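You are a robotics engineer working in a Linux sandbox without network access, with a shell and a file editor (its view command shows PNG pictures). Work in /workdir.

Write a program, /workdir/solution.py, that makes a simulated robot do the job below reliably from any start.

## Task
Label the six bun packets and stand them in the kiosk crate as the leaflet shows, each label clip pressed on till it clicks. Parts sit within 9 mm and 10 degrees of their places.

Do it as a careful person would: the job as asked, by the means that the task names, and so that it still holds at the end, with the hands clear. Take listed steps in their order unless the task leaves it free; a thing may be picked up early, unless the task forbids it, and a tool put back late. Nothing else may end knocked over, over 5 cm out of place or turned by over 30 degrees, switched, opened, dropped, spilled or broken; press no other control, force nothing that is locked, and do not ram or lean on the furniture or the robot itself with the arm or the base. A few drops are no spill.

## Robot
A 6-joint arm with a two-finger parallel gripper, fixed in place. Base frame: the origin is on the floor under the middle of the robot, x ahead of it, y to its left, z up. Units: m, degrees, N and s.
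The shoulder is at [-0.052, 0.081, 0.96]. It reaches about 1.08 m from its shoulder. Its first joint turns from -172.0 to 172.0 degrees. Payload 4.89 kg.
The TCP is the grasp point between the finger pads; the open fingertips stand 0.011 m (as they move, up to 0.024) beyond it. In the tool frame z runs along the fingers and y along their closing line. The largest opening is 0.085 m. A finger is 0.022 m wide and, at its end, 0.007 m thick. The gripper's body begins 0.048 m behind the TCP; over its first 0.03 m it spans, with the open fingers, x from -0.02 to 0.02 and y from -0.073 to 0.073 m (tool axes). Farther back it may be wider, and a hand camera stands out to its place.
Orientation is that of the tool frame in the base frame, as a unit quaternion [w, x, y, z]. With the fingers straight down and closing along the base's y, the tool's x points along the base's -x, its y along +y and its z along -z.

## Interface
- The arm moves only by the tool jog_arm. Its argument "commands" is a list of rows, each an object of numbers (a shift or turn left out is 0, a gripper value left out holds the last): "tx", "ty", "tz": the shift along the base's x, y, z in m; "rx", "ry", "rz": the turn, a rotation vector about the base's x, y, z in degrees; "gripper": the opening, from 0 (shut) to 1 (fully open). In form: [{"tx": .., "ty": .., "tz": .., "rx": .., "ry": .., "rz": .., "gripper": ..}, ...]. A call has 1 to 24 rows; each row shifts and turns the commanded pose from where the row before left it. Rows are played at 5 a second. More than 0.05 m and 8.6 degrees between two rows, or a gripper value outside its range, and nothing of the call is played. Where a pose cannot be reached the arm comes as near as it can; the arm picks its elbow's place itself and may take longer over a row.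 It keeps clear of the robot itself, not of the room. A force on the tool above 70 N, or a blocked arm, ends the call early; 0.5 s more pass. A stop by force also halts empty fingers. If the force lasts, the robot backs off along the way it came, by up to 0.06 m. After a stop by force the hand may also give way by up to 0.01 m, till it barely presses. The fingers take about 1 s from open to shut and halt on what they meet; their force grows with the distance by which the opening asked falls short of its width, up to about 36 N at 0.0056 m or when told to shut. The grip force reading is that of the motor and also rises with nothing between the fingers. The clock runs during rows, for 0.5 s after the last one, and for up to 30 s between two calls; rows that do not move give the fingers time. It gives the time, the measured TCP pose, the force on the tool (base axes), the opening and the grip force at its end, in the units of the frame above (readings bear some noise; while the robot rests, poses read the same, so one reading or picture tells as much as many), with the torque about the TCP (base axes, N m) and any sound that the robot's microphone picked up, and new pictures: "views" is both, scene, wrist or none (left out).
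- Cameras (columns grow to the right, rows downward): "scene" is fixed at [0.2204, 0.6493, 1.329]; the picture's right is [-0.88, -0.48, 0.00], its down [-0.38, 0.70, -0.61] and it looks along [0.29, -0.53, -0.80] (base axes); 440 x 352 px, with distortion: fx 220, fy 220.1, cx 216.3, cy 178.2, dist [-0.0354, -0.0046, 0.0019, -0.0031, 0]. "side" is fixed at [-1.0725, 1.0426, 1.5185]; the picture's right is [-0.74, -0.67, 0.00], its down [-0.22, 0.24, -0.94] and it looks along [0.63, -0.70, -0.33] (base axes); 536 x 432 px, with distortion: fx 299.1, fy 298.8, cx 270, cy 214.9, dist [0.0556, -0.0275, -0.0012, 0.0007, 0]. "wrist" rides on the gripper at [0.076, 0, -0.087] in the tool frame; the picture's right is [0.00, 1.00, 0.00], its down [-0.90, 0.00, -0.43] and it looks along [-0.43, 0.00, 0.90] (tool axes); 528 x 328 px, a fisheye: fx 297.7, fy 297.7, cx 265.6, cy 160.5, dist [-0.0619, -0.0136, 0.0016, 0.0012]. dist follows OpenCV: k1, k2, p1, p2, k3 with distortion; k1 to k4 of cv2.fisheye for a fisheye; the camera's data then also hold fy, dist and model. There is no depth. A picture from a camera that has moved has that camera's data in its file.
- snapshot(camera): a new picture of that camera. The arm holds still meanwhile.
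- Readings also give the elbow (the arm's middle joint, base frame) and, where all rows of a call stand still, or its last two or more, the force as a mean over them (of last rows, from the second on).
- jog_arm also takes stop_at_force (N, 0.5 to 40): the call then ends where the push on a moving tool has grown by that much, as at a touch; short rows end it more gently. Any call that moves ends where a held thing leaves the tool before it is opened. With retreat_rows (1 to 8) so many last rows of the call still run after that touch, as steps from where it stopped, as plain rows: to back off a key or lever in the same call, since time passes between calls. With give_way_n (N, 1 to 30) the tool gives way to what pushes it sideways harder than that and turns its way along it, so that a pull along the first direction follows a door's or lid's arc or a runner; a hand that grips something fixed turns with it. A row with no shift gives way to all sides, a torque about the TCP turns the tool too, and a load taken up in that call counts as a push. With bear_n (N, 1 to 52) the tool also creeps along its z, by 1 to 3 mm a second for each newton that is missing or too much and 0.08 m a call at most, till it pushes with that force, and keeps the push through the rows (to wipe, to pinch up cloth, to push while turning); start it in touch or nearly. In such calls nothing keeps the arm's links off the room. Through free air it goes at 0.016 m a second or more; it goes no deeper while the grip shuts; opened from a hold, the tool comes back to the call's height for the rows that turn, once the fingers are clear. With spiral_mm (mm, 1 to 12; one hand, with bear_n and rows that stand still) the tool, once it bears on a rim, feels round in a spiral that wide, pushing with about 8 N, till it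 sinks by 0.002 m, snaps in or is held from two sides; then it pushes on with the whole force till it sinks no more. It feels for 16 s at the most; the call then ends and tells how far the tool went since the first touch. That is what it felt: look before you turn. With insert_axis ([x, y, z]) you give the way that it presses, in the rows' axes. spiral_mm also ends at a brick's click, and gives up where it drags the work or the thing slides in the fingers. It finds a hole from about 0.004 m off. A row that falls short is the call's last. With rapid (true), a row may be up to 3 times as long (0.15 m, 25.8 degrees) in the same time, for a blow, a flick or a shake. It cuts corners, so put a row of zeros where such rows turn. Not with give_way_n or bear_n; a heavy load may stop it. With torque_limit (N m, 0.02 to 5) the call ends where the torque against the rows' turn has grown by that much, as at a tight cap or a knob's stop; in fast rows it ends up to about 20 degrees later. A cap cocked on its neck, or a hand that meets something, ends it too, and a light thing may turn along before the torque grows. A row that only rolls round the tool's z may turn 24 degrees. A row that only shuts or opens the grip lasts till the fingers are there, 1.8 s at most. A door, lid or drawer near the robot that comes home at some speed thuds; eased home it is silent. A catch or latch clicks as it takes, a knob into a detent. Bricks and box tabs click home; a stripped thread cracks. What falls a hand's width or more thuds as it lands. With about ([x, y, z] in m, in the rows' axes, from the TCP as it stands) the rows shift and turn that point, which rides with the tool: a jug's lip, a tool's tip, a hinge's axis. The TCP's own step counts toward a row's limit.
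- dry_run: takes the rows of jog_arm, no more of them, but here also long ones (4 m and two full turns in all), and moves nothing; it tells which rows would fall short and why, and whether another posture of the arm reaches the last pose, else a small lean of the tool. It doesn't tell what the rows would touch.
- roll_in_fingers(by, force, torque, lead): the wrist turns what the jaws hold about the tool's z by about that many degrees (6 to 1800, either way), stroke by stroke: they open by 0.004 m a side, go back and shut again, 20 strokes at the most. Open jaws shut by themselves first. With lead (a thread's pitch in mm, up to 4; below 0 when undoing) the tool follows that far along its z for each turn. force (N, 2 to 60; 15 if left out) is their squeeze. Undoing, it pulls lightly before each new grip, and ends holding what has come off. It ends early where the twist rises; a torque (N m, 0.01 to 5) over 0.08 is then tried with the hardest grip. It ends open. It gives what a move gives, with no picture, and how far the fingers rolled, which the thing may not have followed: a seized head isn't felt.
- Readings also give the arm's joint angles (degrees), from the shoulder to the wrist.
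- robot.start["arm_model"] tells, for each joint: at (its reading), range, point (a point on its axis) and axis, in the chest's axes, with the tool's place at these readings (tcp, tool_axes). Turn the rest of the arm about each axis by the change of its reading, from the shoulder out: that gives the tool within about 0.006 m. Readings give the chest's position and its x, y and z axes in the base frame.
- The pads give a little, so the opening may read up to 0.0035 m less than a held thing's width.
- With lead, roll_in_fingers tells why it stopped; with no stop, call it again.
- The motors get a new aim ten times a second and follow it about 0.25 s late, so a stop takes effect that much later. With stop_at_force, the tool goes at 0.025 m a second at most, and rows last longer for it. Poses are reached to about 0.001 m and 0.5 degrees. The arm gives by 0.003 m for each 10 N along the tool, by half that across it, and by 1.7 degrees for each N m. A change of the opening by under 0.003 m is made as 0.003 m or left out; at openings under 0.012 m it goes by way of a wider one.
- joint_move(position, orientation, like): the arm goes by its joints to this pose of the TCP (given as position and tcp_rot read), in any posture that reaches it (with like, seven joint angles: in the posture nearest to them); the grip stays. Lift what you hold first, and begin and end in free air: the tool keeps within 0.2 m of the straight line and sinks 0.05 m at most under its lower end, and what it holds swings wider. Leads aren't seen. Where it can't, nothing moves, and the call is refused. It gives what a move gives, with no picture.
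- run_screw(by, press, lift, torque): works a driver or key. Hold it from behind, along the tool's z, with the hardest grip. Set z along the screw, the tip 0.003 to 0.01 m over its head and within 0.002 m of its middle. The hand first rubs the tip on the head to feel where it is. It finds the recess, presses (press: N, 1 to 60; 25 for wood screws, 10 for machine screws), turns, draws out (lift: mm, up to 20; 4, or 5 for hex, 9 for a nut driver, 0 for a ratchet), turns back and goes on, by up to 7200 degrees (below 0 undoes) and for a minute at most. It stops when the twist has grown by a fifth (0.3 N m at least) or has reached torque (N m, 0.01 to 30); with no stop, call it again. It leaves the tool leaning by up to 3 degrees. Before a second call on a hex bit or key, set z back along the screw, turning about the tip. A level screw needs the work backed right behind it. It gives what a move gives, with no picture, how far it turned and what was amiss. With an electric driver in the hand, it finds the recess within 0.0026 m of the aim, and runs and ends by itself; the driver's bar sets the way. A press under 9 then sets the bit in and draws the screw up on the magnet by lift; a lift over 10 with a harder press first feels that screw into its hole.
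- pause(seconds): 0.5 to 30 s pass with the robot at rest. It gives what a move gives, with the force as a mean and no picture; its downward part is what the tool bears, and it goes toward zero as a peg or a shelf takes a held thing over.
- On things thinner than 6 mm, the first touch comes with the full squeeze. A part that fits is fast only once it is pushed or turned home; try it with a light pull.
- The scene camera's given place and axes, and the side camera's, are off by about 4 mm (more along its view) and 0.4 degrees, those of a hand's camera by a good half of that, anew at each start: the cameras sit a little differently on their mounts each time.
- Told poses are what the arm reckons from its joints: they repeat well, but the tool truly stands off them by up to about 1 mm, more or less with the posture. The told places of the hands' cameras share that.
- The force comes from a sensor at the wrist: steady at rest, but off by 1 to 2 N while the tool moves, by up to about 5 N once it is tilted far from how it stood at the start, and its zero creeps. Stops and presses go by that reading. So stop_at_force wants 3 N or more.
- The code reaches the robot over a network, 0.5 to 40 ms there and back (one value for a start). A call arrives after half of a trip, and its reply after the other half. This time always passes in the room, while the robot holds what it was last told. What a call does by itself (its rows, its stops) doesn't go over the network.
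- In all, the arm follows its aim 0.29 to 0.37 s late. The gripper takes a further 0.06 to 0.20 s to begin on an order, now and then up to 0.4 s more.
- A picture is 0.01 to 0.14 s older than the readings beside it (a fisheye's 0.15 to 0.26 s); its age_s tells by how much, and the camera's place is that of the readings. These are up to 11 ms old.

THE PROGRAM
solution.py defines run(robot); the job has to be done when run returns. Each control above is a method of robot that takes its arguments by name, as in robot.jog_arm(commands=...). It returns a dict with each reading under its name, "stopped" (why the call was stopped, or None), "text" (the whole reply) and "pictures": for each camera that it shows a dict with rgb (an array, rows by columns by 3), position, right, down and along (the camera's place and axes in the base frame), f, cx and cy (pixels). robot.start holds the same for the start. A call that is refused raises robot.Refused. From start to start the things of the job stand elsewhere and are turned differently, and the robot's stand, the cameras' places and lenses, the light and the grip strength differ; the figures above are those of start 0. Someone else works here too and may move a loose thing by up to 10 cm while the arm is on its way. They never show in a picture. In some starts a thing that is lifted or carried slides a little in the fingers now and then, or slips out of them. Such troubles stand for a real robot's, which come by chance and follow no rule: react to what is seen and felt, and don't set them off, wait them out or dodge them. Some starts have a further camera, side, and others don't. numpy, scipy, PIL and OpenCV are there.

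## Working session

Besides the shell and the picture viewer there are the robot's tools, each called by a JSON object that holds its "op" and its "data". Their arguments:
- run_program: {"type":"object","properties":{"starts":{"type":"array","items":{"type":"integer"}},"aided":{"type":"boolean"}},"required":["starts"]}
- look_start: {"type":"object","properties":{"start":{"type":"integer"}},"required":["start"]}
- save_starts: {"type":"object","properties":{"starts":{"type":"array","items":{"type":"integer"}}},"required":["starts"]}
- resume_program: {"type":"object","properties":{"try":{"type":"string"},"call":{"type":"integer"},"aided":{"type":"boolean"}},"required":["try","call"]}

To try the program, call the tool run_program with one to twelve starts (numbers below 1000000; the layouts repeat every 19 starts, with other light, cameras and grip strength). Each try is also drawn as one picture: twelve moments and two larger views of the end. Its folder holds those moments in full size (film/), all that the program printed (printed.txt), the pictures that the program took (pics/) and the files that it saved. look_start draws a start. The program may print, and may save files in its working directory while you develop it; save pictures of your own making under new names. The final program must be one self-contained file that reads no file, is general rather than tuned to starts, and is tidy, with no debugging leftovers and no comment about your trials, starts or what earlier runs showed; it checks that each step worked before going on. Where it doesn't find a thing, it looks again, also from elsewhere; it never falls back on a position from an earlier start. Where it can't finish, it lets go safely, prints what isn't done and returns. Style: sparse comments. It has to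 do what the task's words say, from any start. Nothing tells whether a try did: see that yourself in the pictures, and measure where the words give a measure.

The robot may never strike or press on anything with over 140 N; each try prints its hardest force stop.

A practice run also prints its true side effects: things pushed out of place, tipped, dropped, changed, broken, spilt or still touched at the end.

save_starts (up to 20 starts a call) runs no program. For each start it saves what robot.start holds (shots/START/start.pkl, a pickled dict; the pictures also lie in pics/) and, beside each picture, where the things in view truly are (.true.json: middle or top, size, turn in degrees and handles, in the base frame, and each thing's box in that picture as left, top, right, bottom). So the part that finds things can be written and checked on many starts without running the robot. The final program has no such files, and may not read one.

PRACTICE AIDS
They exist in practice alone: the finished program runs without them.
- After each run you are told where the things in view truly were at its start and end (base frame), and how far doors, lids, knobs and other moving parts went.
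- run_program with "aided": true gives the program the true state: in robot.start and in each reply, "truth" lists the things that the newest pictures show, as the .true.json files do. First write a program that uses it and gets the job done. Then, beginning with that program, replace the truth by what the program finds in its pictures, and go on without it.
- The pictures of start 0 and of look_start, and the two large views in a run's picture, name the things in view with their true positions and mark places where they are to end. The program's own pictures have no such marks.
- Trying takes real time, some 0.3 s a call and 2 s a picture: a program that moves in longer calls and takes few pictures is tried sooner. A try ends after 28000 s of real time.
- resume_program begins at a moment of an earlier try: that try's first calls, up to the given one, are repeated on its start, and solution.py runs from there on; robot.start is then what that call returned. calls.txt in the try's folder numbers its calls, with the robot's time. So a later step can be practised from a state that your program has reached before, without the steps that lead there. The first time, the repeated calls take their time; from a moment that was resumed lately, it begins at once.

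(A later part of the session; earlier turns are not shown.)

{"op": "run_program", "data": {"starts": [0,1,2,3,4,5], "aided": true}}

```text
start 0: the program ran to its end; ended at 126 s after 64 calls; force stops 0; side effects: none; picture: runs/012_start0/film.png
truly, at the start (base frame, m): golden bun packet middle [0.824, 0.507, 0.819], turned 133.0 degrees; golden bun packet middle [0.95, 0.419, 0.819], turned -61.0 degrees; sugared bun packet middle [1.078, 0.216, 0.819], turned -99.0 degrees; sugared bun packet middle [0.596, 0.526, 0.819], turned -54.0 degrees; cocoa bun packet middle [0.607, 0.385, 0.819], turned 129.0 degrees; cocoa bun packet middle [0.931, 0.066, 0.819], turned -51.0 degrees; red label clip middle [0.729, 0.153, 0.777], turned -41.0 degrees; red label clip middle [0.558, 0.303, 0.777], turned -41.0 degrees; green label clip middle [0.5, 0.353, 0.777], turned -41.0 degrees; green label clip middle [0.672, 0.203, 0.777], turned -41.0 degrees; blue label clip middle [0.615, 0.253, 0.777], turned -41.0 degrees; blue label clip middle [0.787, 0.103, 0.777], turned -41.0 degrees; red sticker middle [0.387, 0.6, 0.815], turned -45.0 degrees; label feeder middle [0.421, 0.634, 0.777], turned -45.0 degrees; gift box right front ear middle [0.189, 0.683, 0.741], turned to -0.0 degrees (shut 90.0, open 0.0); gift box right inner wall middle [0.293, 0.69, 0.741], turned to 0.0 degrees (shut 90.0, open 0.0)
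truly, at the end (base frame, m): golden bun packet middle [0.723, 0.573, 0.819], turned -139.0 degrees; golden bun packet middle [0.396, 0.443, 0.819], turned 53.0 degrees; sugared bun packet middle [1.078, 0.216, 0.819], turned -99.0 degrees; sugared bun packet middle [0.596, 0.526, 0.819], turned -54.0 degrees; cocoa bun packet middle [0.607, 0.385, 0.819], turned 129.0 degrees; cocoa bun packet middle [0.931, 0.066, 0.819], turned -51.0 degrees; red label clip middle [0.729, 0.153, 0.777], turned -41.0 degrees; red label clip middle [0.558, 0.303, 0.777], turned -41.0 degrees; green label clip middle [0.5, 0.353, 0.777], turned -41.0 degrees; green label clip middle [0.672, 0.203, 0.777], turned -41.0 degrees; blue label clip middle [0.615, 0.253, 0.777], turned -41.0 degrees; blue label clip middle [0.787, 0.103, 0.777], turned -41.0 degrees; wooden kiosk crate middle [0.834, 0.29, 0.776], turned -45.0 degrees; leaflet middle [1.059, 0.524, 0.873], turned -46.0 degrees
truly, parts that move: gift box right front ear turns from 90 (shut) to 0 (open) degrees: -0 at the start, -0 to -0 on the way, -0 at the end; gift box right inner wall turns from 90 (shut) to 0 (open) degrees: 0 at the start, 0 to 0 on the way, 0 at the end; gift box right wall top turns from 90 (shut) to 0 (open) degrees: 0 at the start, 0 to 0 on the way, 0 at the end
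Not done: a sugared thing has moved

start 1: the program ran to its end; ended at 546 s after 309 calls; force stops 0; side effects: none; picture: runs/012_start1/film.png
truly, at the start (base frame, m): golden bun packet middle [0.499, 0.418, 0.819], turned -28.0 degrees; golden bun packet middle [0.981, 0.013, 0.819], turned -46.0 degrees; sugared bun packet middle [1.082, 0.209, 0.819], turned 150.0 degrees; sugared bun packet middle [0.662, 0.416, 0.819], turned 14.0 degrees; cocoa bun packet middle [0.644, 0.553, 0.819], turned 42.0 degrees; cocoa bun packet middle [0.937, 0.348, 0.819], turned -39.0 degrees; red label clip middle [0.754, 0.07, 0.777], turned -41.0 degrees; red label clip middle [0.583, 0.22, 0.777], turned -41.0 degrees; green label clip middle [0.526, 0.271, 0.777], turned -41.0 degrees; green label clip middle [0.697, 0.12, 0.777], turned -41.0 degrees; blue label clip middle [0.64, 0.17, 0.777], turned -41.0 degrees; blue label clip middle [0.811, 0.019, 0.777], turned -41.0 degrees; label rail middle [0.668, 0.145, 0.765], turned -41.0 degrees; wooden kiosk crate middle [0.799, 0.255, 0.776], turned -45.0 degrees
truly, at the end (base frame, m): golden bun packet middle [0.796, 0.152, 0.827], turned -45.0 degrees; golden bun packet middle [0.697, 0.251, 0.827], turned 135.0 degrees; sugared bun packet middle [0.846, 0.206, 0.827], turned -45.0 degrees; sugared bun packet middle [0.75, 0.302, 0.827], turned -45.0 degrees; cocoa bun packet middle [0.898, 0.253, 0.827], turned -45.0 degrees; cocoa bun packet middle [0.803, 0.351, 0.827], turned -45.0 degrees; red label clip middle [0.697, 0.251, 0.893], turned -45.0 degrees; red label clip middle [0.796, 0.152, 0.893], turned -45.0 degrees; green label clip middle [0.846, 0.206, 0.893],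 turned -45.0 degrees; green label clip middle [0.75, 0.302, 0.893], turned -45.0 degrees; blue label clip middle [0.898, 0.253, 0.893], turned -45.0 degrees; blue label clip middle [0.803, 0.351, 0.893], turned -45.0 degrees; label rail middle [0.668, 0.145, 0.765], turned -41.0 degrees; wooden kiosk crate middle [0.799, 0.255, 0.776], turned -45.0 degrees
truly, parts that move: gift box right lid wing turns from 90 (shut) to 0 (open) degrees: 0 at the start, 0 to 0 on the way, 0 at the end; gift box right inner wall turns from 90 (shut) to 0 (open) degrees: 0 at the start, 0 to 0 on the way, 0 at the end

start 2: the program ran to its end; ended at 424 s after 244 calls; force stops 0; side effects: none; picture: runs/012_start2/film.png
truly, at the start (base frame, m): golden bun packet middle [0.728, 0.583, 0.819], turned 145.0 degrees; golden bun packet middle [0.948, -0.022, 0.819], turned -128.0 degrees; sugared bun packet middle [1.058, 0.169, 0.819], turned -32.0 degrees; sugared bun packet middle [0.702, 0.472, 0.819], turned 142.0 degrees; cocoa bun packet middle [0.603, 0.391, 0.819], turned -30.0 degrees; cocoa bun packet middle [0.991, 0.115, 0.819], turned -50.0 degrees; red label clip middle [0.771, 0.06, 0.777], turned -47.0 degrees; red label clip middle [0.614, 0.226, 0.777], turned -47.0 degrees; green label clip middle [0.562, 0.281, 0.777], turned -47.0 degrees; green label clip middle [0.718, 0.115, 0.777], turned -47.0 degrees; blue label clip middle [0.666, 0.17, 0.777], turned -47.0 degrees; blue label clip middle [0.823, 0.005, 0.777], turned -47.0 degrees; label rail middle [0.692, 0.143, 0.765], turned -47.0 degrees
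truly, at the end (base frame, m): golden bun packet middle [0.833, 0.189, 0.827], turned 135.0 degrees; golden bun packet middle [0.735, 0.287, 0.827], turned 135.0 degrees; sugared bun packet middle [0.784, 0.339, 0.827], turned -45.0 degrees; sugared bun packet middle [0.882, 0.24, 0.827], turned 135.0 degrees; cocoa bun packet middle [0.932, 0.291, 0.827], turned -45.0 degrees; cocoa bun packet middle [0.837, 0.388, 0.827], turned -45.0 degrees; red label clip middle [0.77, 0.06, 0.777], turned -47.0 degrees; red label clip middle [0.71, 0.216, 0.755], turned -46.0 degrees; green label clip middle [0.784, 0.339, 0.893], turned -45.0 degrees; green label clip middle [0.882, 0.24, 0.893], turned -45.0 degrees; blue label clip middle [0.932, 0.291, 0.893], turned -46.0 degrees; blue label clip middle [0.837, 0.388, 0.893], turned -45.0 degrees; wooden kiosk crate middle [0.834, 0.29, 0.776], turned -45.0 degrees; label rail middle [0.692, 0.143, 0.765], turned -47.0 degrees; leaflet middle [1.073, 0.498, 0.873], turned -44.0 degrees
Not done: the arm did not arrive

start 3: the program ran to its end; ended at 514 s after 287 calls; force stops 0; side effects: none; picture: runs/012_start3/film.png
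truly, at the start (base frame, m): golden bun packet middle [0.653, 0.521, 0.819], turned 127.0 degrees; golden bun packet middle [0.967, -0.005, 0.819], turned -32.0 degrees; sugared bun packet middle [1.093, 0.161, 0.819], turned 21.0 degrees; sugared bun packet middle [0.671, 0.369, 0.819], turned -31.0 degrees; cocoa bun packet middle [0.534, 0.368, 0.819], turned 111.0 degrees; cocoa bun packet middle [1.02, 0.085, 0.819], turned -44.0 degrees; red label clip middle [0.616, 0.159, 0.777], turned -38.0 degrees; green label clip middle [0.556, 0.206, 0.777], turned -38.0 degrees; green label clip middle [0.736, 0.066, 0.777], turned -38.0 degrees; blue label clip middle [0.676, 0.112, 0.777], turned -38.0 degrees; red sticker middle [0.387, 0.529, 0.815], turned -45.0 degrees; label feeder middle [0.421, 0.563, 0.777], turned -45.0 degrees; gift box right inner wall middle [0.293, 0.619, 0.741], turned to 0.0 degrees (shut 90.0, open 0.0); gift box right front ear middle [0.189, 0.612, 0.741], turned to -0.0 degrees (shut 90.0, open 0.0); gift box right wall top middle [0.272, 0.64, 0.741], turned to 0.0 degrees (shut 90.0, open 0.0); gift box right outer wall middle [0.25, 0.662, 0.741], turned to 0.0 degrees (shut 90.0, open 0.0)
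truly, at the end (base frame, m): golden bun packet middle [0.83, 0.117, 0.827], turned -45.0 degrees; golden bun packet middle [0.731, 0.214, 0.827], turned -45.0 degrees; sugared bun packet middle [0.784, 0.265, 0.827], turned 135.0 degrees; sugared bun packet middle [0.881, 0.168, 0.827], turned 135.0 degrees; cocoa bun packet middle [0.936, 0.22, 0.827], turned -45.0 degrees; cocoa bun packet middle [0.835, 0.318, 0.827], turned -46.0 degrees; red label clip middle [0.731, 0.214, 0.893], turned -45.0 degrees; red label clip middle [0.83, 0.117, 0.893], turned -45.0 degrees; green label clip middle [0.784, 0.265, 0.893], turned -45.0 degrees; green label clip middle [0.881, 0.168, 0.893], turned -45.0 degrees; blue label clip middle [0.936, 0.22, 0.893], turned -45.0 degrees; blue label clip middle [0.835, 0.318, 0.893], turned -46.0 degrees; wooden kiosk crate middle [0.834, 0.219, 0.776], turned -45.0 degrees; label rail middle [0.706, 0.089, 0.765], turned -38.0 degrees; leaflet middle [0.961, 0.445, 0.873], turned -46.0 degrees
truly, parts that move: gift box right inner wall turns from 90 (shut) to 0 (open) degrees: 0 at the start, 0 to 0 on the way, 0 at the end; gift box right front ear turns from 90 (shut) to 0 (open) degrees: -0 at the start, -0 to -0 on the way, -0 at the end; gift box right wall top turns from 90 (shut) to 0 (open) degrees: 0 at the start, 0 to 0 on the way, 0 at the end; gift box right outer wall turns from 90 (shut) to 0 (open) degrees: 0 at the start, 0 to 0 on the way, 0 at the end

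start 4: the program ran to its end; ended at 567 s after 303 calls; force stops 0; side effects: none; picture: runs/012_start4/film.png
truly, at the start (base frame, m): golden bun packet middle [0.714, 0.576, 0.819], turned -64.0 degrees; golden bun packet middle [0.926, 0.066, 0.819], turned -78.0 degrees; sugared bun packet middle [1.089, 0.229, 0.819], turned -112.0 degrees; sugared bun packet middle [0.612, 0.428, 0.819], turned -70.0 degrees; cocoa bun packet middle [0.909, 0.434, 0.819], turned 142.0 degrees; cocoa bun packet middle [1.042, 0.13, 0.819], turned -41.0 degrees; red label clip middle [0.728, 0.151, 0.777], turned -42.0 degrees; red label clip middle [0.558, 0.303, 0.777], turned -42.0 degrees; green label clip middle [0.501, 0.354, 0.777], turned -42.0 degrees; green label clip middle [0.672, 0.202, 0.777], turned -42.0 degrees; blue label clip middle [0.615, 0.252, 0.777], turned -42.0 degrees; blue label clip middle [0.785, 0.101, 0.777], turned -42.0 degrees; label rail middle [0.643, 0.227, 0.765], turned -42.0 degrees
truly, at the end (base frame, m): golden bun packet middle [0.734, 0.288, 0.827], turned 135.0 degrees; golden bun packet middle [0.832, 0.191, 0.827], turned 135.0 degrees; sugared bun packet middle [0.785, 0.339, 0.827], turned -45.0 degrees; sugared bun packet middle [0.884, 0.242, 0.827], turned 135.0 degrees; cocoa bun packet middle [0.935, 0.291, 0.827], turned 135.0 degrees; cocoa bun packet middle [0.836, 0.389, 0.827], turned -45.0 degrees; red label clip middle [0.832, 0.191, 0.893], turned -45.0 degrees; red label clip middle [0.734, 0.288, 0.893], turned -45.0 degrees; green label clip middle [0.785, 0.339, 0.893], turned -45.0 degrees; green label clip middle [0.884, 0.242, 0.893], turned -45.0 degrees; blue label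 clip middle [0.935, 0.291, 0.893], turned -45.0 degrees; blue label clip middle [0.836, 0.389, 0.893], turned -45.0 degrees; wooden kiosk crate middle [0.834, 0.29, 0.776], turned -45.0 degrees; label rail middle [0.643, 0.227, 0.765], turned -42.0 degrees
truly, parts that move: gift box right inner wall turns from 90 (shut) to 0 (open) degrees: 0 at the start, 0 to 0 on the way, 0 at the end

start 5: the program ran to its end; ended at 511 s after 283 calls; force stops 0; side effects: none; picture: runs/012_start5/film.png
truly, at the start (base frame, m): golden bun packet middle [0.406, 0.802, 0.819], turned -177.0 degrees; golden bun packet middle [0.684, 0.521, 0.819], turned 110.0 degrees; sugared bun packet middle [0.646, 0.766, 0.819], turned -156.0 degrees; sugared bun packet middle [0.137, 0.753, 0.819], turned 41.0 degrees; cocoa bun packet middle [0.128, 0.61, 0.819], turned -102.0 degrees; cocoa bun packet middle [0.64, 0.659, 0.819], turned -25.0 degrees; red label clip middle [0.449, 0.466, 0.777], turned 2.0 degrees; red label clip middle [0.221, 0.459, 0.777], turned 2.0 degrees; green label clip middle [0.145, 0.456, 0.777], turned 2.0 degrees; green label clip middle [0.373, 0.464, 0.777], turned 2.0 degrees; blue label clip middle [0.297, 0.461, 0.777], turned 2.0 degrees; blue label clip middle [0.525, 0.469, 0.777], turned 2.0 degrees; label rail middle [0.335, 0.463, 0.765], turned 2.0 degrees; wooden kiosk crate middle [0.385, 0.645, 0.776], turned 0.0 degrees
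truly, at the end (base frame, m): golden bun packet middle [0.456, 0.571, 0.827], turned -180.0 degrees; golden bun packet middle [0.319, 0.571, 0.827], turned 0.0 degrees; sugared bun packet middle [0.317, 0.642, 0.827], turned 179.0 degrees; sugared bun packet middle [0.455, 0.645, 0.827], turned 0.0 degrees; cocoa bun packet middle [0.458, 0.717, 0.827], turned 180.0 degrees; cocoa bun packet middle [0.317, 0.716, 0.827], turned 0.0 degrees; red label clip middle [0.456, 0.571, 0.893], turned 0.0 degrees; red label clip middle [0.319, 0.571, 0.893], turned 0.0 degrees; green label clip middle [0.317, 0.642, 0.893], turned -1.0 degrees; green label clip middle [0.455, 0.645, 0.893], turned 0.0 degrees; blue label clip middle [0.458, 0.717, 0.893], turned 0.0 degrees; blue label clip middle [0.317, 0.716, 0.893], turned 0.0 degrees; wooden kiosk crate middle [0.385, 0.645, 0.776], turned 0.0 degrees; label rail middle [0.335, 0.463, 0.765], turned 2.0 degrees
```

```bash
cd /workdir; cat runs/012_start0/log.txt | cut -c1-220; echo; tail -32 runs/012_start2/log.txt | cut -c1-260
```

```text
[0] locate_crate
[4]    view 1
[8]    view 2
[8] survey
[16]    view 3
[20]    view 4
[23]    view 5
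[26]    view 6
[30]    view 7
[34]    view 8
[34]   -> survey 6 packets 6 clips crate [0.8359 0.289  0.7401] -45.0 mount [-0.0011 -0.0023  0.0012]
[34] set_aside golden@[0.824 0.504 0.74 ]
[34] take golden@[0.824 0.504 0.74 ] tilt 30 off -0.012 skew 4 cost 12 (0.0009, 0.005)
[50]    view 9
[50] check golden@[0.824 0.504 0.74 ] view
[50]   -> check moved [-2.4  1.   0. ] 1.6 true-est [ 0.2  0.4 -0.1] yaw 0.8 tilt 0/0.0
[56]   -> take width 0.002 F [-0.72 -0.3  -0.73]
[63]    view 10
[63] held view
[63]   -> held dev [-0.9 -0.   0. ] top [-0.9 -0.   0. ] rot [0. 0. 0.] | nominal: true-est [ 0.7  0.9 -0.2] yaw 0.5 tilt 0/0.4 | F [ 0.37 -0.88 -1.65]
[65] lower 0.056999999999999995
[69]   -> lower 0.0451 F [ 0.6 -0.5  0. ]
[72]   -> set_aside True
[72] set_aside golden@[0.949 0.417 0.74 ]
[72] take golden@[0.949 0.417 0.74 ] tilt 50 off 0.019 skew 24 cost 39 (0.0009, 0.005)
[83]    view 11
[83] check golden@[0.949 0.417 0.74 ] view
[83]   -> check moved [-0.2 -1.9  0. ] 1.9 true-est [ 1.5  0.4 -0.1] yaw 0.1 tilt 0/0.0
[90]   -> take width 0.002 F [-1.4   0.1  -0.34]
[103]    view 12
[103] held view
[103]   -> held dev [2.4 0.  0. ] top [ 2.4  0.  -0. ] rot [-0.  0.  0.] | nominal: true-est [ 2.4 -0.6 -2.6] yaw 0.5 tilt 0/0.1 | F [ 0.67 -1.58 -1.52]
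[105] lower 0.056999999999999995
[109]   -> lower 0.0421 F [ 0.6 -1.4 -1. ]
[112]   -> set_aside True
[112] set_aside sugared@[1.079 0.217 0.74 ]
[112] take sugared@[1.079 0.217 0.74 ] tilt 55 off -0.020 skew -24 cost 38 (0.0009, 0.005)
[126]    view 13
[126] check sugared@[1.079 0.217 0.74 ] view
[126]   !! check a sugared thing has moved
[126]   !! take a sugared thing has moved
[126]   !! set_aside a sugared thing has moved
[126] end

[344]    view 29
[344] check golden@[0.728 0.581 0.74 ] view
[344]   -> check moved [-2.5  0.5  0. ] -1.0 true-est [1.2 0.8 0. ] yaw 1.9 tilt 0/0.0
[350]   -> take width 0.0019 F [ 0.21  0.01 -0.65]
[357]    view 30
[357] held view
[357]   -> held dev [1.6 0.  0. ] top [1.6 0.  0. ] rot [0. 0. 0.] | nominal: true-est [ 1.9 -0.   0.3] yaw -0.4 tilt 1/0.5 | F [ 0.12  0.22 -1.01]
[360] lower 0.087
[366]   -> lower 0.0742 F [0.  0.3 0. ]
[369] fill (-0.069, -0.072) golden
[369] take golden@[ 0.946 -0.021  0.74 ] tilt 0 off 0.000 skew 0 cost 2 (0.0009, 0.005)
[376]    view 31
[376] check golden@[ 0.946 -0.021  0.74 ] view
[376]   -> check moved [-1.4 -2.3  0. ] -1.2 true-est [2.  0.6 0. ] yaw 0.6 tilt 0/0.0
[381]   -> take width 0.0019 F [ 0.68 -0.21 -0.74]
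[389]    view 32
[389] held view
[389]   -> held dev [1.7 0.  0. ] top [1.7 0.  0. ] rot [0. 0. 0.] | nominal: true-est [ 1.7 -0.8 -0.1] yaw -0.1 tilt 0/0.3 | F [ 0.02 -0.32 -0.93]
[391] lower 0.087
[398]   -> lower 0.0748 F [-0.4  0.9 -0.5]
[401] label (0.069, -0.072) red
[408]    view 33
[408] check golden@[0.832 0.191 0.748] view
[408]   -> check moved [ 1.7 -1.5  0. ] -2.8 true-est [0.5 1.2 0. ] yaw 3.0 tilt 0/0.0
[408] take red@[0.614 0.225 0.792] tilt 0 off 0.000 skew 0 cost 0 (0.004, 0.012)
[416]    view 34
[416] check red@[0.614 0.225 0.792] view
[416]   -> check moved [-0.4  0.5  0. ] 0.2 true-est [ 0.4 -0.4  0. ] yaw -0.5 tilt 0/0.0
[421]   -> take width 0.0084 F [ 0.01  0.   -0.14]
[424]    reply ['heard: thud', 'stopped in row 11: the held thing left the tool; the commanded pose is now the measured one'] [0.7657 0.2071 0.9717] [ 0.5 -0.9  0.1]
[424]   !! label the arm did not arrive
[424] end
```

```bash
cd /workdir && for s in 1 3 4 5; do echo == $s; grep -E "reply|!!" runs/012_start$s/log.txt | grep -v snap | cut -c1-200 | head; grep -E "held dev" runs/012_start$s/log.txt | cut -c1-170; done
```

```text
== 1
[73]   -> held dev [-0.8  0.  -0. ] top [-0.8  0.  -0. ] rot [ 0. -0.  0.] | nominal: true-est [-1.5 -0.2 -0.1] yaw 0.2 tilt 1/0.3 | F [-1.01 -0.45 -0.75]
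[109]   -> held dev [ 2.6  0.  -0. ] top [ 2.6  0.  -0. ] rot [0. 0. 0.] | nominal: true-est [0.9 0.2 0.3] yaw -0.3 tilt 0/0.4 | F [-0.52 -0.02 -0.98]
[137]   -> held dev [ 5.5 -0.  -0. ] top [ 5.5 -0.  -0. ] rot [0. 0. 0.] | nominal: true-est [ 3.4 -0.   0.6] yaw -0.3 tilt 0/0.3 | F [-0.51 -0.4  -0.86]
[175]   -> held dev [-1. -0.  0.] top  rot [ 0. -0.  0.] | nominal: true-est [ 1.3 -0.1  0.1] yaw 0.2 tilt 3/0.3 | F [-0.56  0.13 -0.27]
[219]   -> held dev [-0.8 -0.  -0. ] top  rot [-0.  0.  0.] | nominal: true-est [-0.1  0.4 -0.5] yaw -0.3 tilt 1/0.3 | F [-0.77 -0.25 -0.79]
[258]   -> held dev [-1.5 -0.  -0. ] top [-1.5 -0.  -0. ] rot [0. 0. 0.] | nominal: true-est [-1.5  0.4  0.3] yaw 0.0 tilt 0/0.1 | F [-1.21 -0.55 -2.01]
[290]   -> held dev [-1. -0.  0.] top [-1. -0.  0.] rot [0. 0. 0.] | nominal: true-est [ 0.6 -0.2  1.2] yaw -0.4 tilt 0/0.1 | F [-0.32  0.37 -1.53]
[330]   -> held dev [-2.4 -0.  -0. ] top  rot [-0.  0. -0.] | nominal: true-est [1.  0.8 0.1] yaw -0.1 tilt 4/0.5 | F [-0.76  0.21 -0.81]
[370]   -> held dev [ 1.3  0.  -0. ] top  rot [0. 0. 0.] | nominal: true-est [-0.4  0.4  0.3] yaw -0.2 tilt 2/0.3 | F [-1.24  0.08 -0.8 ]
[402]   -> held dev [ 1.1  0.  -0. ] top [1.1 0.  0. ] rot [0. 0. 0.] | nominal: true-est [ 1.7 -0.3  0.3] yaw -0.3 tilt 0/0.3 | F [-1.16  0.31 -1.3 ]
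[443]   -> held dev [-1.5  0.  -0. ] top [-1.5  0.  -0. ] rot [-0. -0.  0.] | nominal: true-est [-0.6  0.3  0.9] yaw -0.3 tilt 0/0.1 | F [-1.55  0.37 -1.45]
[482]   -> held dev [1.4 0.  0. ] top  rot [ 0. -0.  0.] | nominal: true-est [ 0.6  0.3 -0.5] yaw -0.1 tilt 3/0.5 | F [-1.72  0.52 -0.21]
[525]   -> held dev [-0.9  0.  -0. ] top  rot [0. 0. 0.] | nominal: true-est [0.8 0.1 0.1] yaw -0.1 tilt 2/0.5 | F [-2.41 -0.1  -0.42]
== 3
[70]   -> held dev [1.6 0.  0. ] top [ 1.6 -0.  -0. ] rot [0. 0. 0.] | nominal: true-est [0.2 0.5 0.4] yaw -0.0 tilt 0/0.2 | F [-0.07 -0.45 -0.54]
[97]   -> held dev [ 4.1  0.  -0. ] top [ 4.1  0.  -0. ] rot [ 0.  0. -0.] | nominal: true-est [ 0.2 -0.2 -0.3] yaw 0.1 tilt 0/0.4 | F [-0.19 -0.68  0.44]
[136]   -> held dev [ 0.5  0.  -0. ] top  rot [ 0. -0. -0.] | nominal: true-est [ 1.9 -0.2 -0.2] yaw -0.0 tilt 2/0.4 | F [-0.01 -0.51  0.46]
[178]   -> held dev [ 0.2  0.  -0. ] top  rot [-0.  0. -0.] | nominal: true-est [-0.8 -0.1 -0.8] yaw -0.8 tilt 2/0.4 | F [-0.17 -0.6   0.27]
[224]   -> held dev [-3.8  0.  -0. ] top [-3.8  0.   0. ] rot [0. 0. 0.] | nominal: true-est [-0.6 -0.2 -1.1] yaw 0.0 tilt 0/0.1 | F [ 0.02 -0.14 -0.59]
[260]   -> held dev [-1.9 -0.  -0. ] top [-1.9 -0.  -0. ] rot [ 0. -0.  0.] | nominal: true-est [ 0.4 -0.1 -0.2] yaw -0.0 tilt 0/0.3 | F [-0.34  0.86 -1.86]
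[300]   -> held dev [-0.4  0.  -0. ] top  rot [ 0. -0. -0.] | nominal: true-est [ 1.4  0.5 -0.8] yaw 0.3 tilt 3/0.2 | F [-0.14 -0.4   0.11]
[344]   -> held dev [-0.5  0.  -0. ] top  rot [ 0.  0. -0.] | nominal: true-est [1.  0.4 0. ] yaw 0.1 tilt 3/0.5 | F [-0.56 -0.31  0.12]
[382]   -> held dev [-1.5 -0.   0. ] top [-1.5 -0.   0. ] rot [0. 0. 0.] | nominal: true-est [-0.8  0.3  0.7] yaw -0.1 tilt 1/0.2 | F [-0.25 -0.21 -0.45]
[411]   -> held dev [1.9 0.  0. ] top [1.9 0.  0. ] rot [ 0.  0. -0.] | nominal: true-est [2.3 0.3 0.1] yaw -0.2 tilt 0/0.3 | F [-0.27 -0.19 -0.65]
[452]   -> held dev [ 0.4 -0.  -0. ] top  rot [ 0. -0.  0.] | nominal: true-est [-0.   0.  -0.2] yaw -0.4 tilt 2/0.4 | F [-0.18 -0.28  0.06]
[493]   -> held dev [ 0.6 -0.  -0. ] top  rot [-0. -0.  0.] | nominal: true-est [-0.6  0.1 -1.5] yaw 0.2 tilt 3/0.3 | F [-0.28 -0.43  0.18]
== 4
[74]   -> held dev [ 0.3 -0.   0. ] top [ 0.3 -0.   0. ] rot [-0.  0. -0.] | nominal: true-est [ 2.1 -0.8  0.7] yaw -0.5 tilt 0/0.3 | F [-3.86  1.55 -1.71]
[107]   -> held dev [ 1.9  0.  -0. ] top [ 1.9 -0.  -0. ] rot [-0. -0. -0.] | nominal: true-est [2.1 0.2 0.2] yaw -0.1 tilt 1/0.4 | F [-0.93 -1.41  0.23]
[145]   -> held dev [-2.5  0.   0. ] top [-2.5 -0.   0. ] rot [-0. -0.  0.] | nominal: true-est [-0.6 -0.1  0. ] yaw -0.2 tilt 0/0.1 | F [-0.92 -1.74  0.78]
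[187]   -> held dev [ 0.2 -0.  -0. ] top  rot [ 0.  0. -0.] | nominal: true-est [-0.5 -0.3 -0. ] yaw -0.1 tilt 0/0.1 | F [-0.41 -1.14  0.85]
[228]   -> held dev [-0.1  0.   0. ] top  rot [0. 0. 0.] | nominal: true-est [ 0.3 -0.   0.1] yaw -0.1 tilt 1/0.3 | F [-0.25  0.02  0.43]
[267]   -> held dev [-3.2 -0.  -0. ] top [-3.2 -0.   0. ] rot [0. 0. 0.] | nominal: true-est [ 0.6  0.6 -0.3] yaw -0.2 tilt 0/0.2 | F [ 0.3  -0.1  -0.81]
[302]   -> held dev [-2.9 -0.   0. ] top [-2.9 -0.   0. ] rot [0. 0. 0.] | nominal: true-est [-1.   0.1 -0.2] yaw 0.2 tilt 1/0.2 | F [ 0.06  0.57 -0.65]
[342]   -> held dev [ 0.3  0.  -0. ] top  rot [ 0. -0.  0.] | nominal: true-est [ 1.3 -0.3 -0.5] yaw 0.0 tilt 1/0.3 | F [0.68 0.08 0.14]
[385]   -> held dev [-0.5  0.  -0. ] top  rot [-0.  0.  0.] | nominal: true-est [1.1 0.  0.4] yaw -0.1 tilt 2/0.3 | F [ 0.29 -0.31  0.31]
[424]   -> held dev [-0.8  0.  -0. ] top [-0.8 -0.   0. ] rot [0. 0. 0.] | nominal: true-est [-0.3 -0.  -0.1] yaw -0.3 tilt 0/0.3 | F [ 0.14 -0.34 -0.79]
[465]   -> held dev [ 0.3  0.  -0. ] top [ 0.3 -0.  -0. ] rot [0. 0. 0.] | nominal: true-est [ 0.2  0.5 -0.2] yaw -0.1 tilt 0/0.3 | F [ 0.15 -0.79 -0.63]
[504]   -> held dev [ 1.2  0.  -0. ] top  rot [-0. -0.  0.] | nominal: true-est [ 0.2 -0.   0.3] yaw 0.2 tilt 0/0.1 | F [-0.24 -0.3   0.14]
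[547]   -> held dev [ 2.2 -0.  -0. ] top  rot [-0.  0.  0.] | nominal: true-est [-0.5  0.3 -0.7] yaw -0.4 tilt 1/0.3 | F [ 0.43 -0.7  -0.25]
== 5
[66]   -> held dev [ 1.  0. -0.] top [ 1. -0. -0.] rot [0. 0. 0.] | nominal: true-est [ 1.9 -0.3  0.6] yaw -0.3 tilt 0/0.1 | F [ 0.1  -0.29 -0.46]
[96]   -> held dev [-2.7 -0.  -0. ] top [-2.7 -0.   0. ] rot [0. 0. 0.] | nominal: true-est [-0.2  0.2  0.2] yaw 0.1 tilt 0/0.4 | F [-0.06  0.19 -0.67]
[135]   -> held dev [ 0.3 -0.  -0. ] top  rot [ 0.  0. -0.] | nominal: true-est [ 2.1 -0.2  0.2] yaw 0.0 tilt 0/0.2 | F [0.22 0.17 0.13]
[178]   -> held dev [-1.2  0.  -0. ] top  rot [ 0.  0. -0.] | nominal: true-est [ 0.6 -0.3  0.1] yaw -0.0 tilt 1/0.2 | F [-0.03  0.07  0.26]
[216]   -> held dev [ 0.6  0.  -0. ] top [0.6 0.  0. ] rot [0. 0. 0.] | nominal: true-est [ 0.4 -0.  -0.1] yaw 0.1 tilt 0/0.4 | F [-0.01  0.07 -0.57]
[247]   -> held dev [ 1. -0. -0.] top [ 1. -0. -0.] rot [0. 0. 0.] | nominal: true-est [ 1.3 -0.3  0.1] yaw -0.1 tilt 1/0.6 | F [-0.64  0.    0.01]
[288]   -> held dev [ 1.4 -0.  -0. ] top  rot [-0. -0. -0.] | nominal: true-est [ 1.3 -0.2 -2.3] yaw -0.2 tilt 0/0.4 | F [-0.18  0.34  0.16]
[332]   -> held dev [-2.5  0.  -0. ] top  rot [-0. -0.  0.] | nominal: true-est [-0.5 -0.6  0.3] yaw -0.4 tilt 3/0.3 | F [-0.17  0.31  0.32]
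[368]   -> held dev [-0.1  0.  -0. ] top [-0.1  0.  -0. ] rot [0. 0. 0.] | nominal: true-est [ 0.6 -0.1  0.6] yaw -0.2 tilt 1/0.2 | F [-0.06  0.3  -0.59]
[404]   -> held dev [ 1.1  0.  -0. ] top [ 1.1  0.  -0. ] rot [0. 0. 0.] | nominal: true-est [ 1.4 -0.4  0.1] yaw 0.2 tilt 0/0.5 | F [-0.32 -0.05 -0.43]
[445]   -> held dev [0.8 0.  0. ] top  rot [-0.  0. -0.] | nominal: true-est [ 0.8  0.4 -0.6] yaw -0.2 tilt 2/0.2 | F [-0.21 -0.4   0.24]
[489]   -> held dev [ 1.1  0.  -0. ] top  rot [-0.  0. -0.] | nominal: true-est [ 1.3 -0.5  1. ] yaw 0.5 tilt 3/0.3 | F [-0.18 -0.19  0.68]
```

View /workdir/runs/012_start2/film.png

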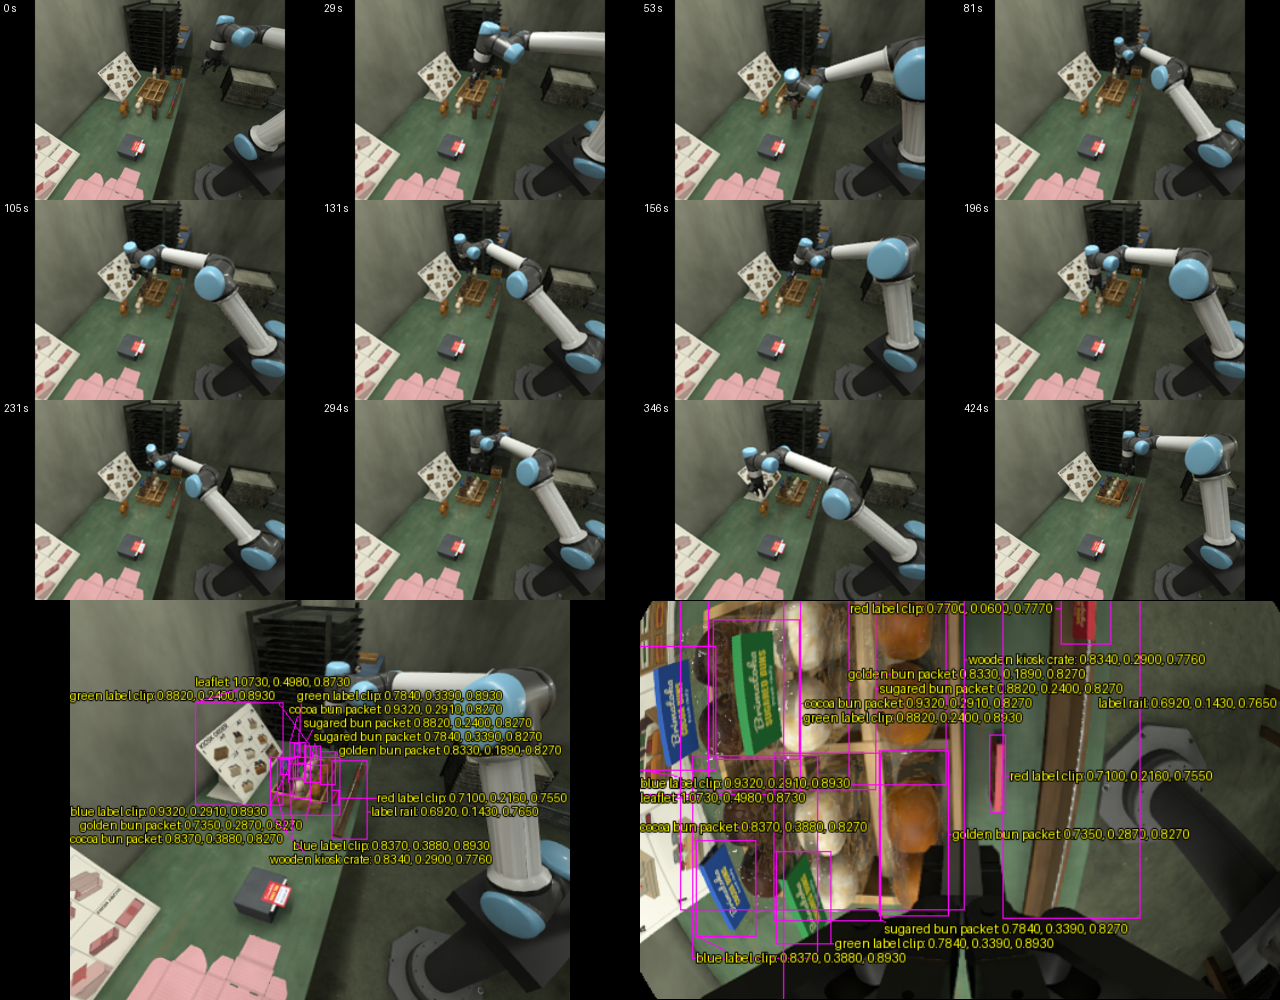

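```bash
cd /workdir && cat dev/sv.py dev/L.py dev/t21.py; tail -5 runs/012_start2/calls.txt | cut -c1-400; cat runs/012_start2/printed.txt; python3 dev/sv.py 012_start0 1.5 13
```

```text
from L import *
import sys
d='/workdir/runs/'+sys.argv[1]; sc=float(sys.argv[2]); ims=[]
plain='p' in sys.argv[3:]
for n in sys.argv[3:]:
    if n=='p': continue
    v=loadview(d,int(n)); th=[t for t in v.things if t.kind!='wood' and t.look is not RAIL_SHAPE]+([v.load.at(v.hand@v.load.pose)] if v.load else [])
    ims+=[draw(v,th,sc,mask=False)]+([] if plain else [classmap(v,sc)])
save(ims,cols=2 if sc>=1 else 3)
import glob,pickle,time
src=''.join(open(f).read() for f in sorted(glob.glob('/workdir/src/*.py')))
open('/workdir/dev/_all.py','w').write(src)
from _all import *
import _all as S
from cam import save
np.set_printoptions(precision=4,suppress=True,linewidth=160)
def loadset(dd):
    T=pickle.load(open(dd+'/truth.pkl','rb')); V={}; lens=None
    for f in sorted(glob.glob(dd+'/??.pkl')):
        D=pickle.load(open(f,'rb')); lens=lens or Lens(D['pic']); n=f[-6:-4]
        V[n]=(D,)
    op=0.085
    for n in sorted(V,key=lambda n:('fcsrp'.index(n[0]),n)):
        D=V[n][0]
        if n[0]=='p': op=0.0425 if D['R'][2,2]<-0.99 else 0.085
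        cr=[t for t in things(T) if t.kind=='wood'][0].pose; V[n]=View(D['pic'],lens,Pose(D['p'],D['R']),op,{} if n[0]=='f' else colour_zones(cr,None))
    return T,V,lens
def things(T):
    out=[]
    for t in T:
        n=t['name']; c=np.array(t['centre'])
        if 'bun packet' in n: out.append(Thing(n.split()[0],upright([*c[:2],0.74],t['yaw'])))
        elif 'clip' in n: out.append(Thing(n.split()[0],upright(c+0.015*Z,t['yaw'])))
        elif 'crate' in n: out.append(Thing('wood',upright([*c[:2],0.74],t['yaw']),CRATE_SHAPE))
        elif 'rail' in n: out.append(Thing('cocoa',upright([*c[:2],0.74],t['yaw']),RAIL_SHAPE,RAIL_SHAPE))
    return out
def draw(v,ths,sc=1,col=(255,0,255),mask=True):
    im=v.rgb.copy()
    if mask: im[~v.clear]=im[~v.clear]//2+np.uint8([0,0,90])
    im=cv2.resize(im,None,fx=sc,fy=sc,interpolation=cv2.INTER_CUBIC)
    for t in ths:
        for part in t.look:
            P=t.pose(part if len(part)>20 else dense(part))
            if v.camera.local(P)[:,2].min()<0.01: continue
            px=(v.project(P)+0.5)*sc-0.5
            cv2.polylines(im,[cv2.convexHull((px*16).astype(np.int32))],True,col,1,cv2.LINE_AA,4)
    return im[::-1,::-1].copy()
PAL=dict(pink=(255,150,200),table=(40,90,40),grey=(70,70,70),paper=(200,200,255),wood=(200,170,60),cocoa=(150,60,20),sugared=(255,255,255),golden=(255,130,0),red=(255,0,0),green=(0,255,0),blue=(0,0,255))
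def classmap(v,sc=1):
    im=sum(v.chance[k][...,None]*np.float32(c) for k,c in PAL.items()).clip(0,255).astype(np.uint8)
    im[~v.clear]//=3
    return cv2.resize(im,None,fx=sc,fy=sc)[::-1,::-1].copy()
def loadview(d,n,lens=None):
    D=pickle.load(open(f'{d}/v{n:03d}.pkl','rb')); lens=lens or Lens(D['pic']); lens.mount=Pose(*D['mount']); lens.cast=D['cast']
    v=View(D['pic'],lens,Pose(D['p'],D['R']),D['opening'],D['zones'])
    def mk(t):
        if t[3]=='rail': return Thing(t[0],Pose(t[1],t[2]),RAIL_SHAPE,RAIL_SHAPE)
        return Thing(t[0],Pose(t[1],t[2]),CRATE_SHAPE if t[0]=='wood' else None)
    v.things=[mk(t) for t in D['things']]; v.load=mk(D['load']) if D['load'] else None; v.truth=D['truth']
    return v
def truepose(v,t):
    c=t.pose([0,0,0.079 if t.kind in BUN_KINDS else -0.015])
    ts=[q for q in v.truth or [] if q['name'].startswith(t.kind) and ('packet' in q['name'] or 'clip' in q['name'])]
    if not ts: return None
    q=min(ts,key=lambda q:np.linalg.norm(q['centre']-c))
    yaw=t.pose.yaw+wrap(q['yaw']-t.pose.yaw,180)
    return upright(np.array(q['centre'])-[0,0,0.079 if t.kind in BUN_KINDS else -0.015],yaw)
from L import *
import sys,re
for d in sys.argv[1:]:
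    L=open(d+'/log.txt').read().split('\n'); n=0
    for l in L:
        m=re.search(r'   view (\d+)',l)
        if m: n=int(m.group(1))
        m=re.search(r'\] check (\w+)@\[(.*?)\]',l)
        if m:
            v=loadview(d,n); p=np.array(m.group(2).split(),float); t=min(v.things,key=lambda t:np.linalg.norm(t.pose.p-p)); o=[x for x in v.things if x is not t]
            f=fit(t,[v],o,STANDING); tp=truepose(v,t)
            if tp: print(n,'check',t.kind,'prior',(tp.local(t.pose.p)*1000).round(1)[:2],round(t.pose.yaw-tp.yaw,1),'fit',(tp.local(f.pose.p)*1000).round(1)[:2],round(wrap(f.pose.yaw-tp.yaw),1),'eye',tp.local(v.camera.p).round(2),np.round(agreement(f,[v],o),2))
        if re.search(r'\] held',l):
            v=loadview(d,n); t=v.load.at(v.hand@v.load.pose); f=fit(t,[v],[],IN_FINGERS); tp=truepose(v,t)
            if tp: print(n,'held ',t.kind,'prior',(tp.local(t.pose.p)*1000).round(1),'fit',(tp.local(f.pose.p)*1000).round(1)[:1],'eye',tp.local(v.camera.p).round(2),np.round(agreement(f,[v],[]),2))
240 415.8 s snapshot
241 417.0 s jog_arm
242 419.6 s jog_arm
243 421.2 s jog_arm
244 424.0 s jog_arm
Not done: the arm did not arrive
```

View /workdir/v/a.png

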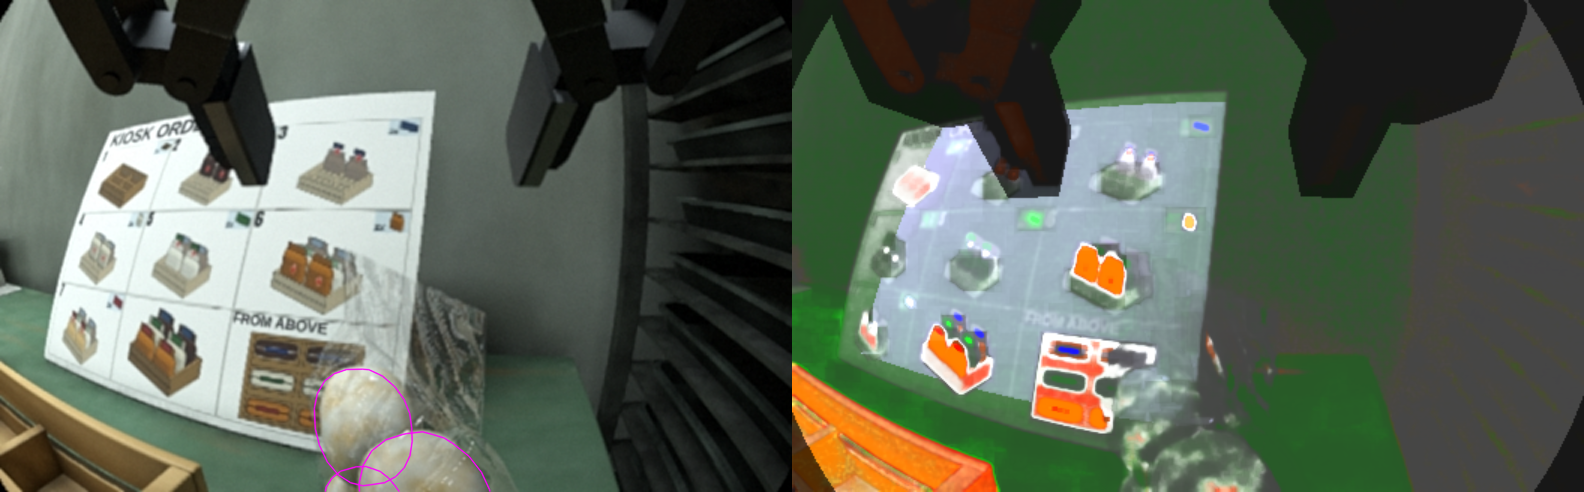

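```bash
cd /workdir/dev && python3 t21.py ../runs/012_start0 | tail -2; for s in 1 2 3 4 5; do python3 t21.py ../runs/012_start$s | grep check | awk '{print}' | cut -c1-150 | sed 's/prior.*fit/fit/' | awk -v s=$s '{print s, $0}' | grep -E "\[ *0\.[0-6][0-9]* +[0-9.]+ *\]$"; done
```

```text
12 held  golden prior [-2.6  0.7  2.6] fit [-0.2] eye [ 0.03 -0.    0.27] [   0.96 1419.  ]
13 check sugared prior [ 0.6 -0.8] 0.7 fit [-18.9  10.3] -9.5 eye [-0.12  0.05  0.18] [   0. 3826.]
1 15 check cocoa fit [0.9 6.1] -0.1 eye [-0.   -0.19  0.27] [   0.43 6683.  ]
1 18 check cocoa fit [-0.2  3.7] 3.2 eye [-0.   -0.19  0.27] [   0.44 6747.  ]
1 25 check sugared fit [-1.4  8.4] -0.2 eye [ 0.   -0.19  0.27] [   0.47 6620.  ]
1 28 check sugared fit [-1.   8.1] 0.6 eye [ 0.   -0.19  0.27] [   0.45 6598.  ]
1 35 check golden fit [-0.2 -1.2] -1.2 eye [ 0.   -0.19  0.27] [   0.65 5449.  ]
1 38 check golden fit [-1.6 -0.6] -0.4 eye [ 0.   -0.19  0.27] [   0.54 5464.  ]
2 13 check cocoa fit [1.7 5.7] 2.0 eye [ 0.   -0.19  0.27] [   0.45 6782.  ]
2 16 check cocoa fit [0.2 2.3] 4.0 eye [-0.   -0.19  0.27] [   0.54 6852.  ]
2 23 check sugared fit [-1.3  7.7] 2.8 eye [-0.   -0.19  0.27] [   0.53 6785.  ]
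2 26 check sugared fit [-0.7  7.3] 1.1 eye [ 0.   -0.19  0.27] [   0.52 6794.  ]
3 13 check cocoa fit [1.4 8.3] -2.0 eye [-0.   -0.19  0.27] [   0.41 6686.  ]
3 16 check cocoa fit [0.6 6.8] 1.4 eye [-0.   -0.19  0.27] [   0.45 6716.  ]
3 23 check sugared fit [-2.1  8.2] 5.6 eye [-0.   -0.19  0.27] [   0.53 6646.  ]
3 26 check sugared fit [-1.7  7.4] 1.8 eye [-0.   -0.19  0.27] [   0.49 6704.  ]
3 36 check golden fit [-1.  -0.8] -2.6 eye [-0.   -0.19  0.27] [   0.62 5485.  ]
4 15 check cocoa fit [-0.3  2.7] -7.9 eye [-0.   -0.19  0.27] [   0.52 6629.  ]
4 18 check cocoa fit [-0.8  2.7] -0.7 eye [-0.   -0.19  0.27] [   0.55 6703.  ]
4 25 check sugared fit [-2.   6.7] 3.4 eye [ 0.   -0.19  0.27] [   0.59 6590.  ]
4 28 check sugared fit [-1.3  6.7] 0.1 eye [ 0.   -0.19  0.27] [   0.54 6615.  ]
4 38 check golden fit [-0.6 -1.3] -2.4 eye [ 0.   -0.19  0.27] [   0.66 5411.  ]
5 13 check cocoa fit [0.6 4.3] -12.4 eye [-0.   -0.19  0.27] [   0.45 6591.  ]
5 16 check cocoa fit [0.5 2.5] 7.6 eye [-0.   -0.19  0.27] [   0.5 6653. ]
5 23 check sugared fit [-0.7  6.8] 0.4 eye [-0.   -0.19  0.27] [   0.52 6563.  ]
5 26 check sugared fit [-1.7  7.6] 1.2 eye [-0.   -0.19  0.27] [   0.5 6548. ]
5 33 check golden fit [-0.9 -0.2] -1.2 eye [-0.   -0.19  0.27] [   0.62 5376.  ]
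5 36 check golden fit [-1.2 -1.1] -2.7 eye [-0.   -0.19  0.27] [   0.61 5374.  ]
```

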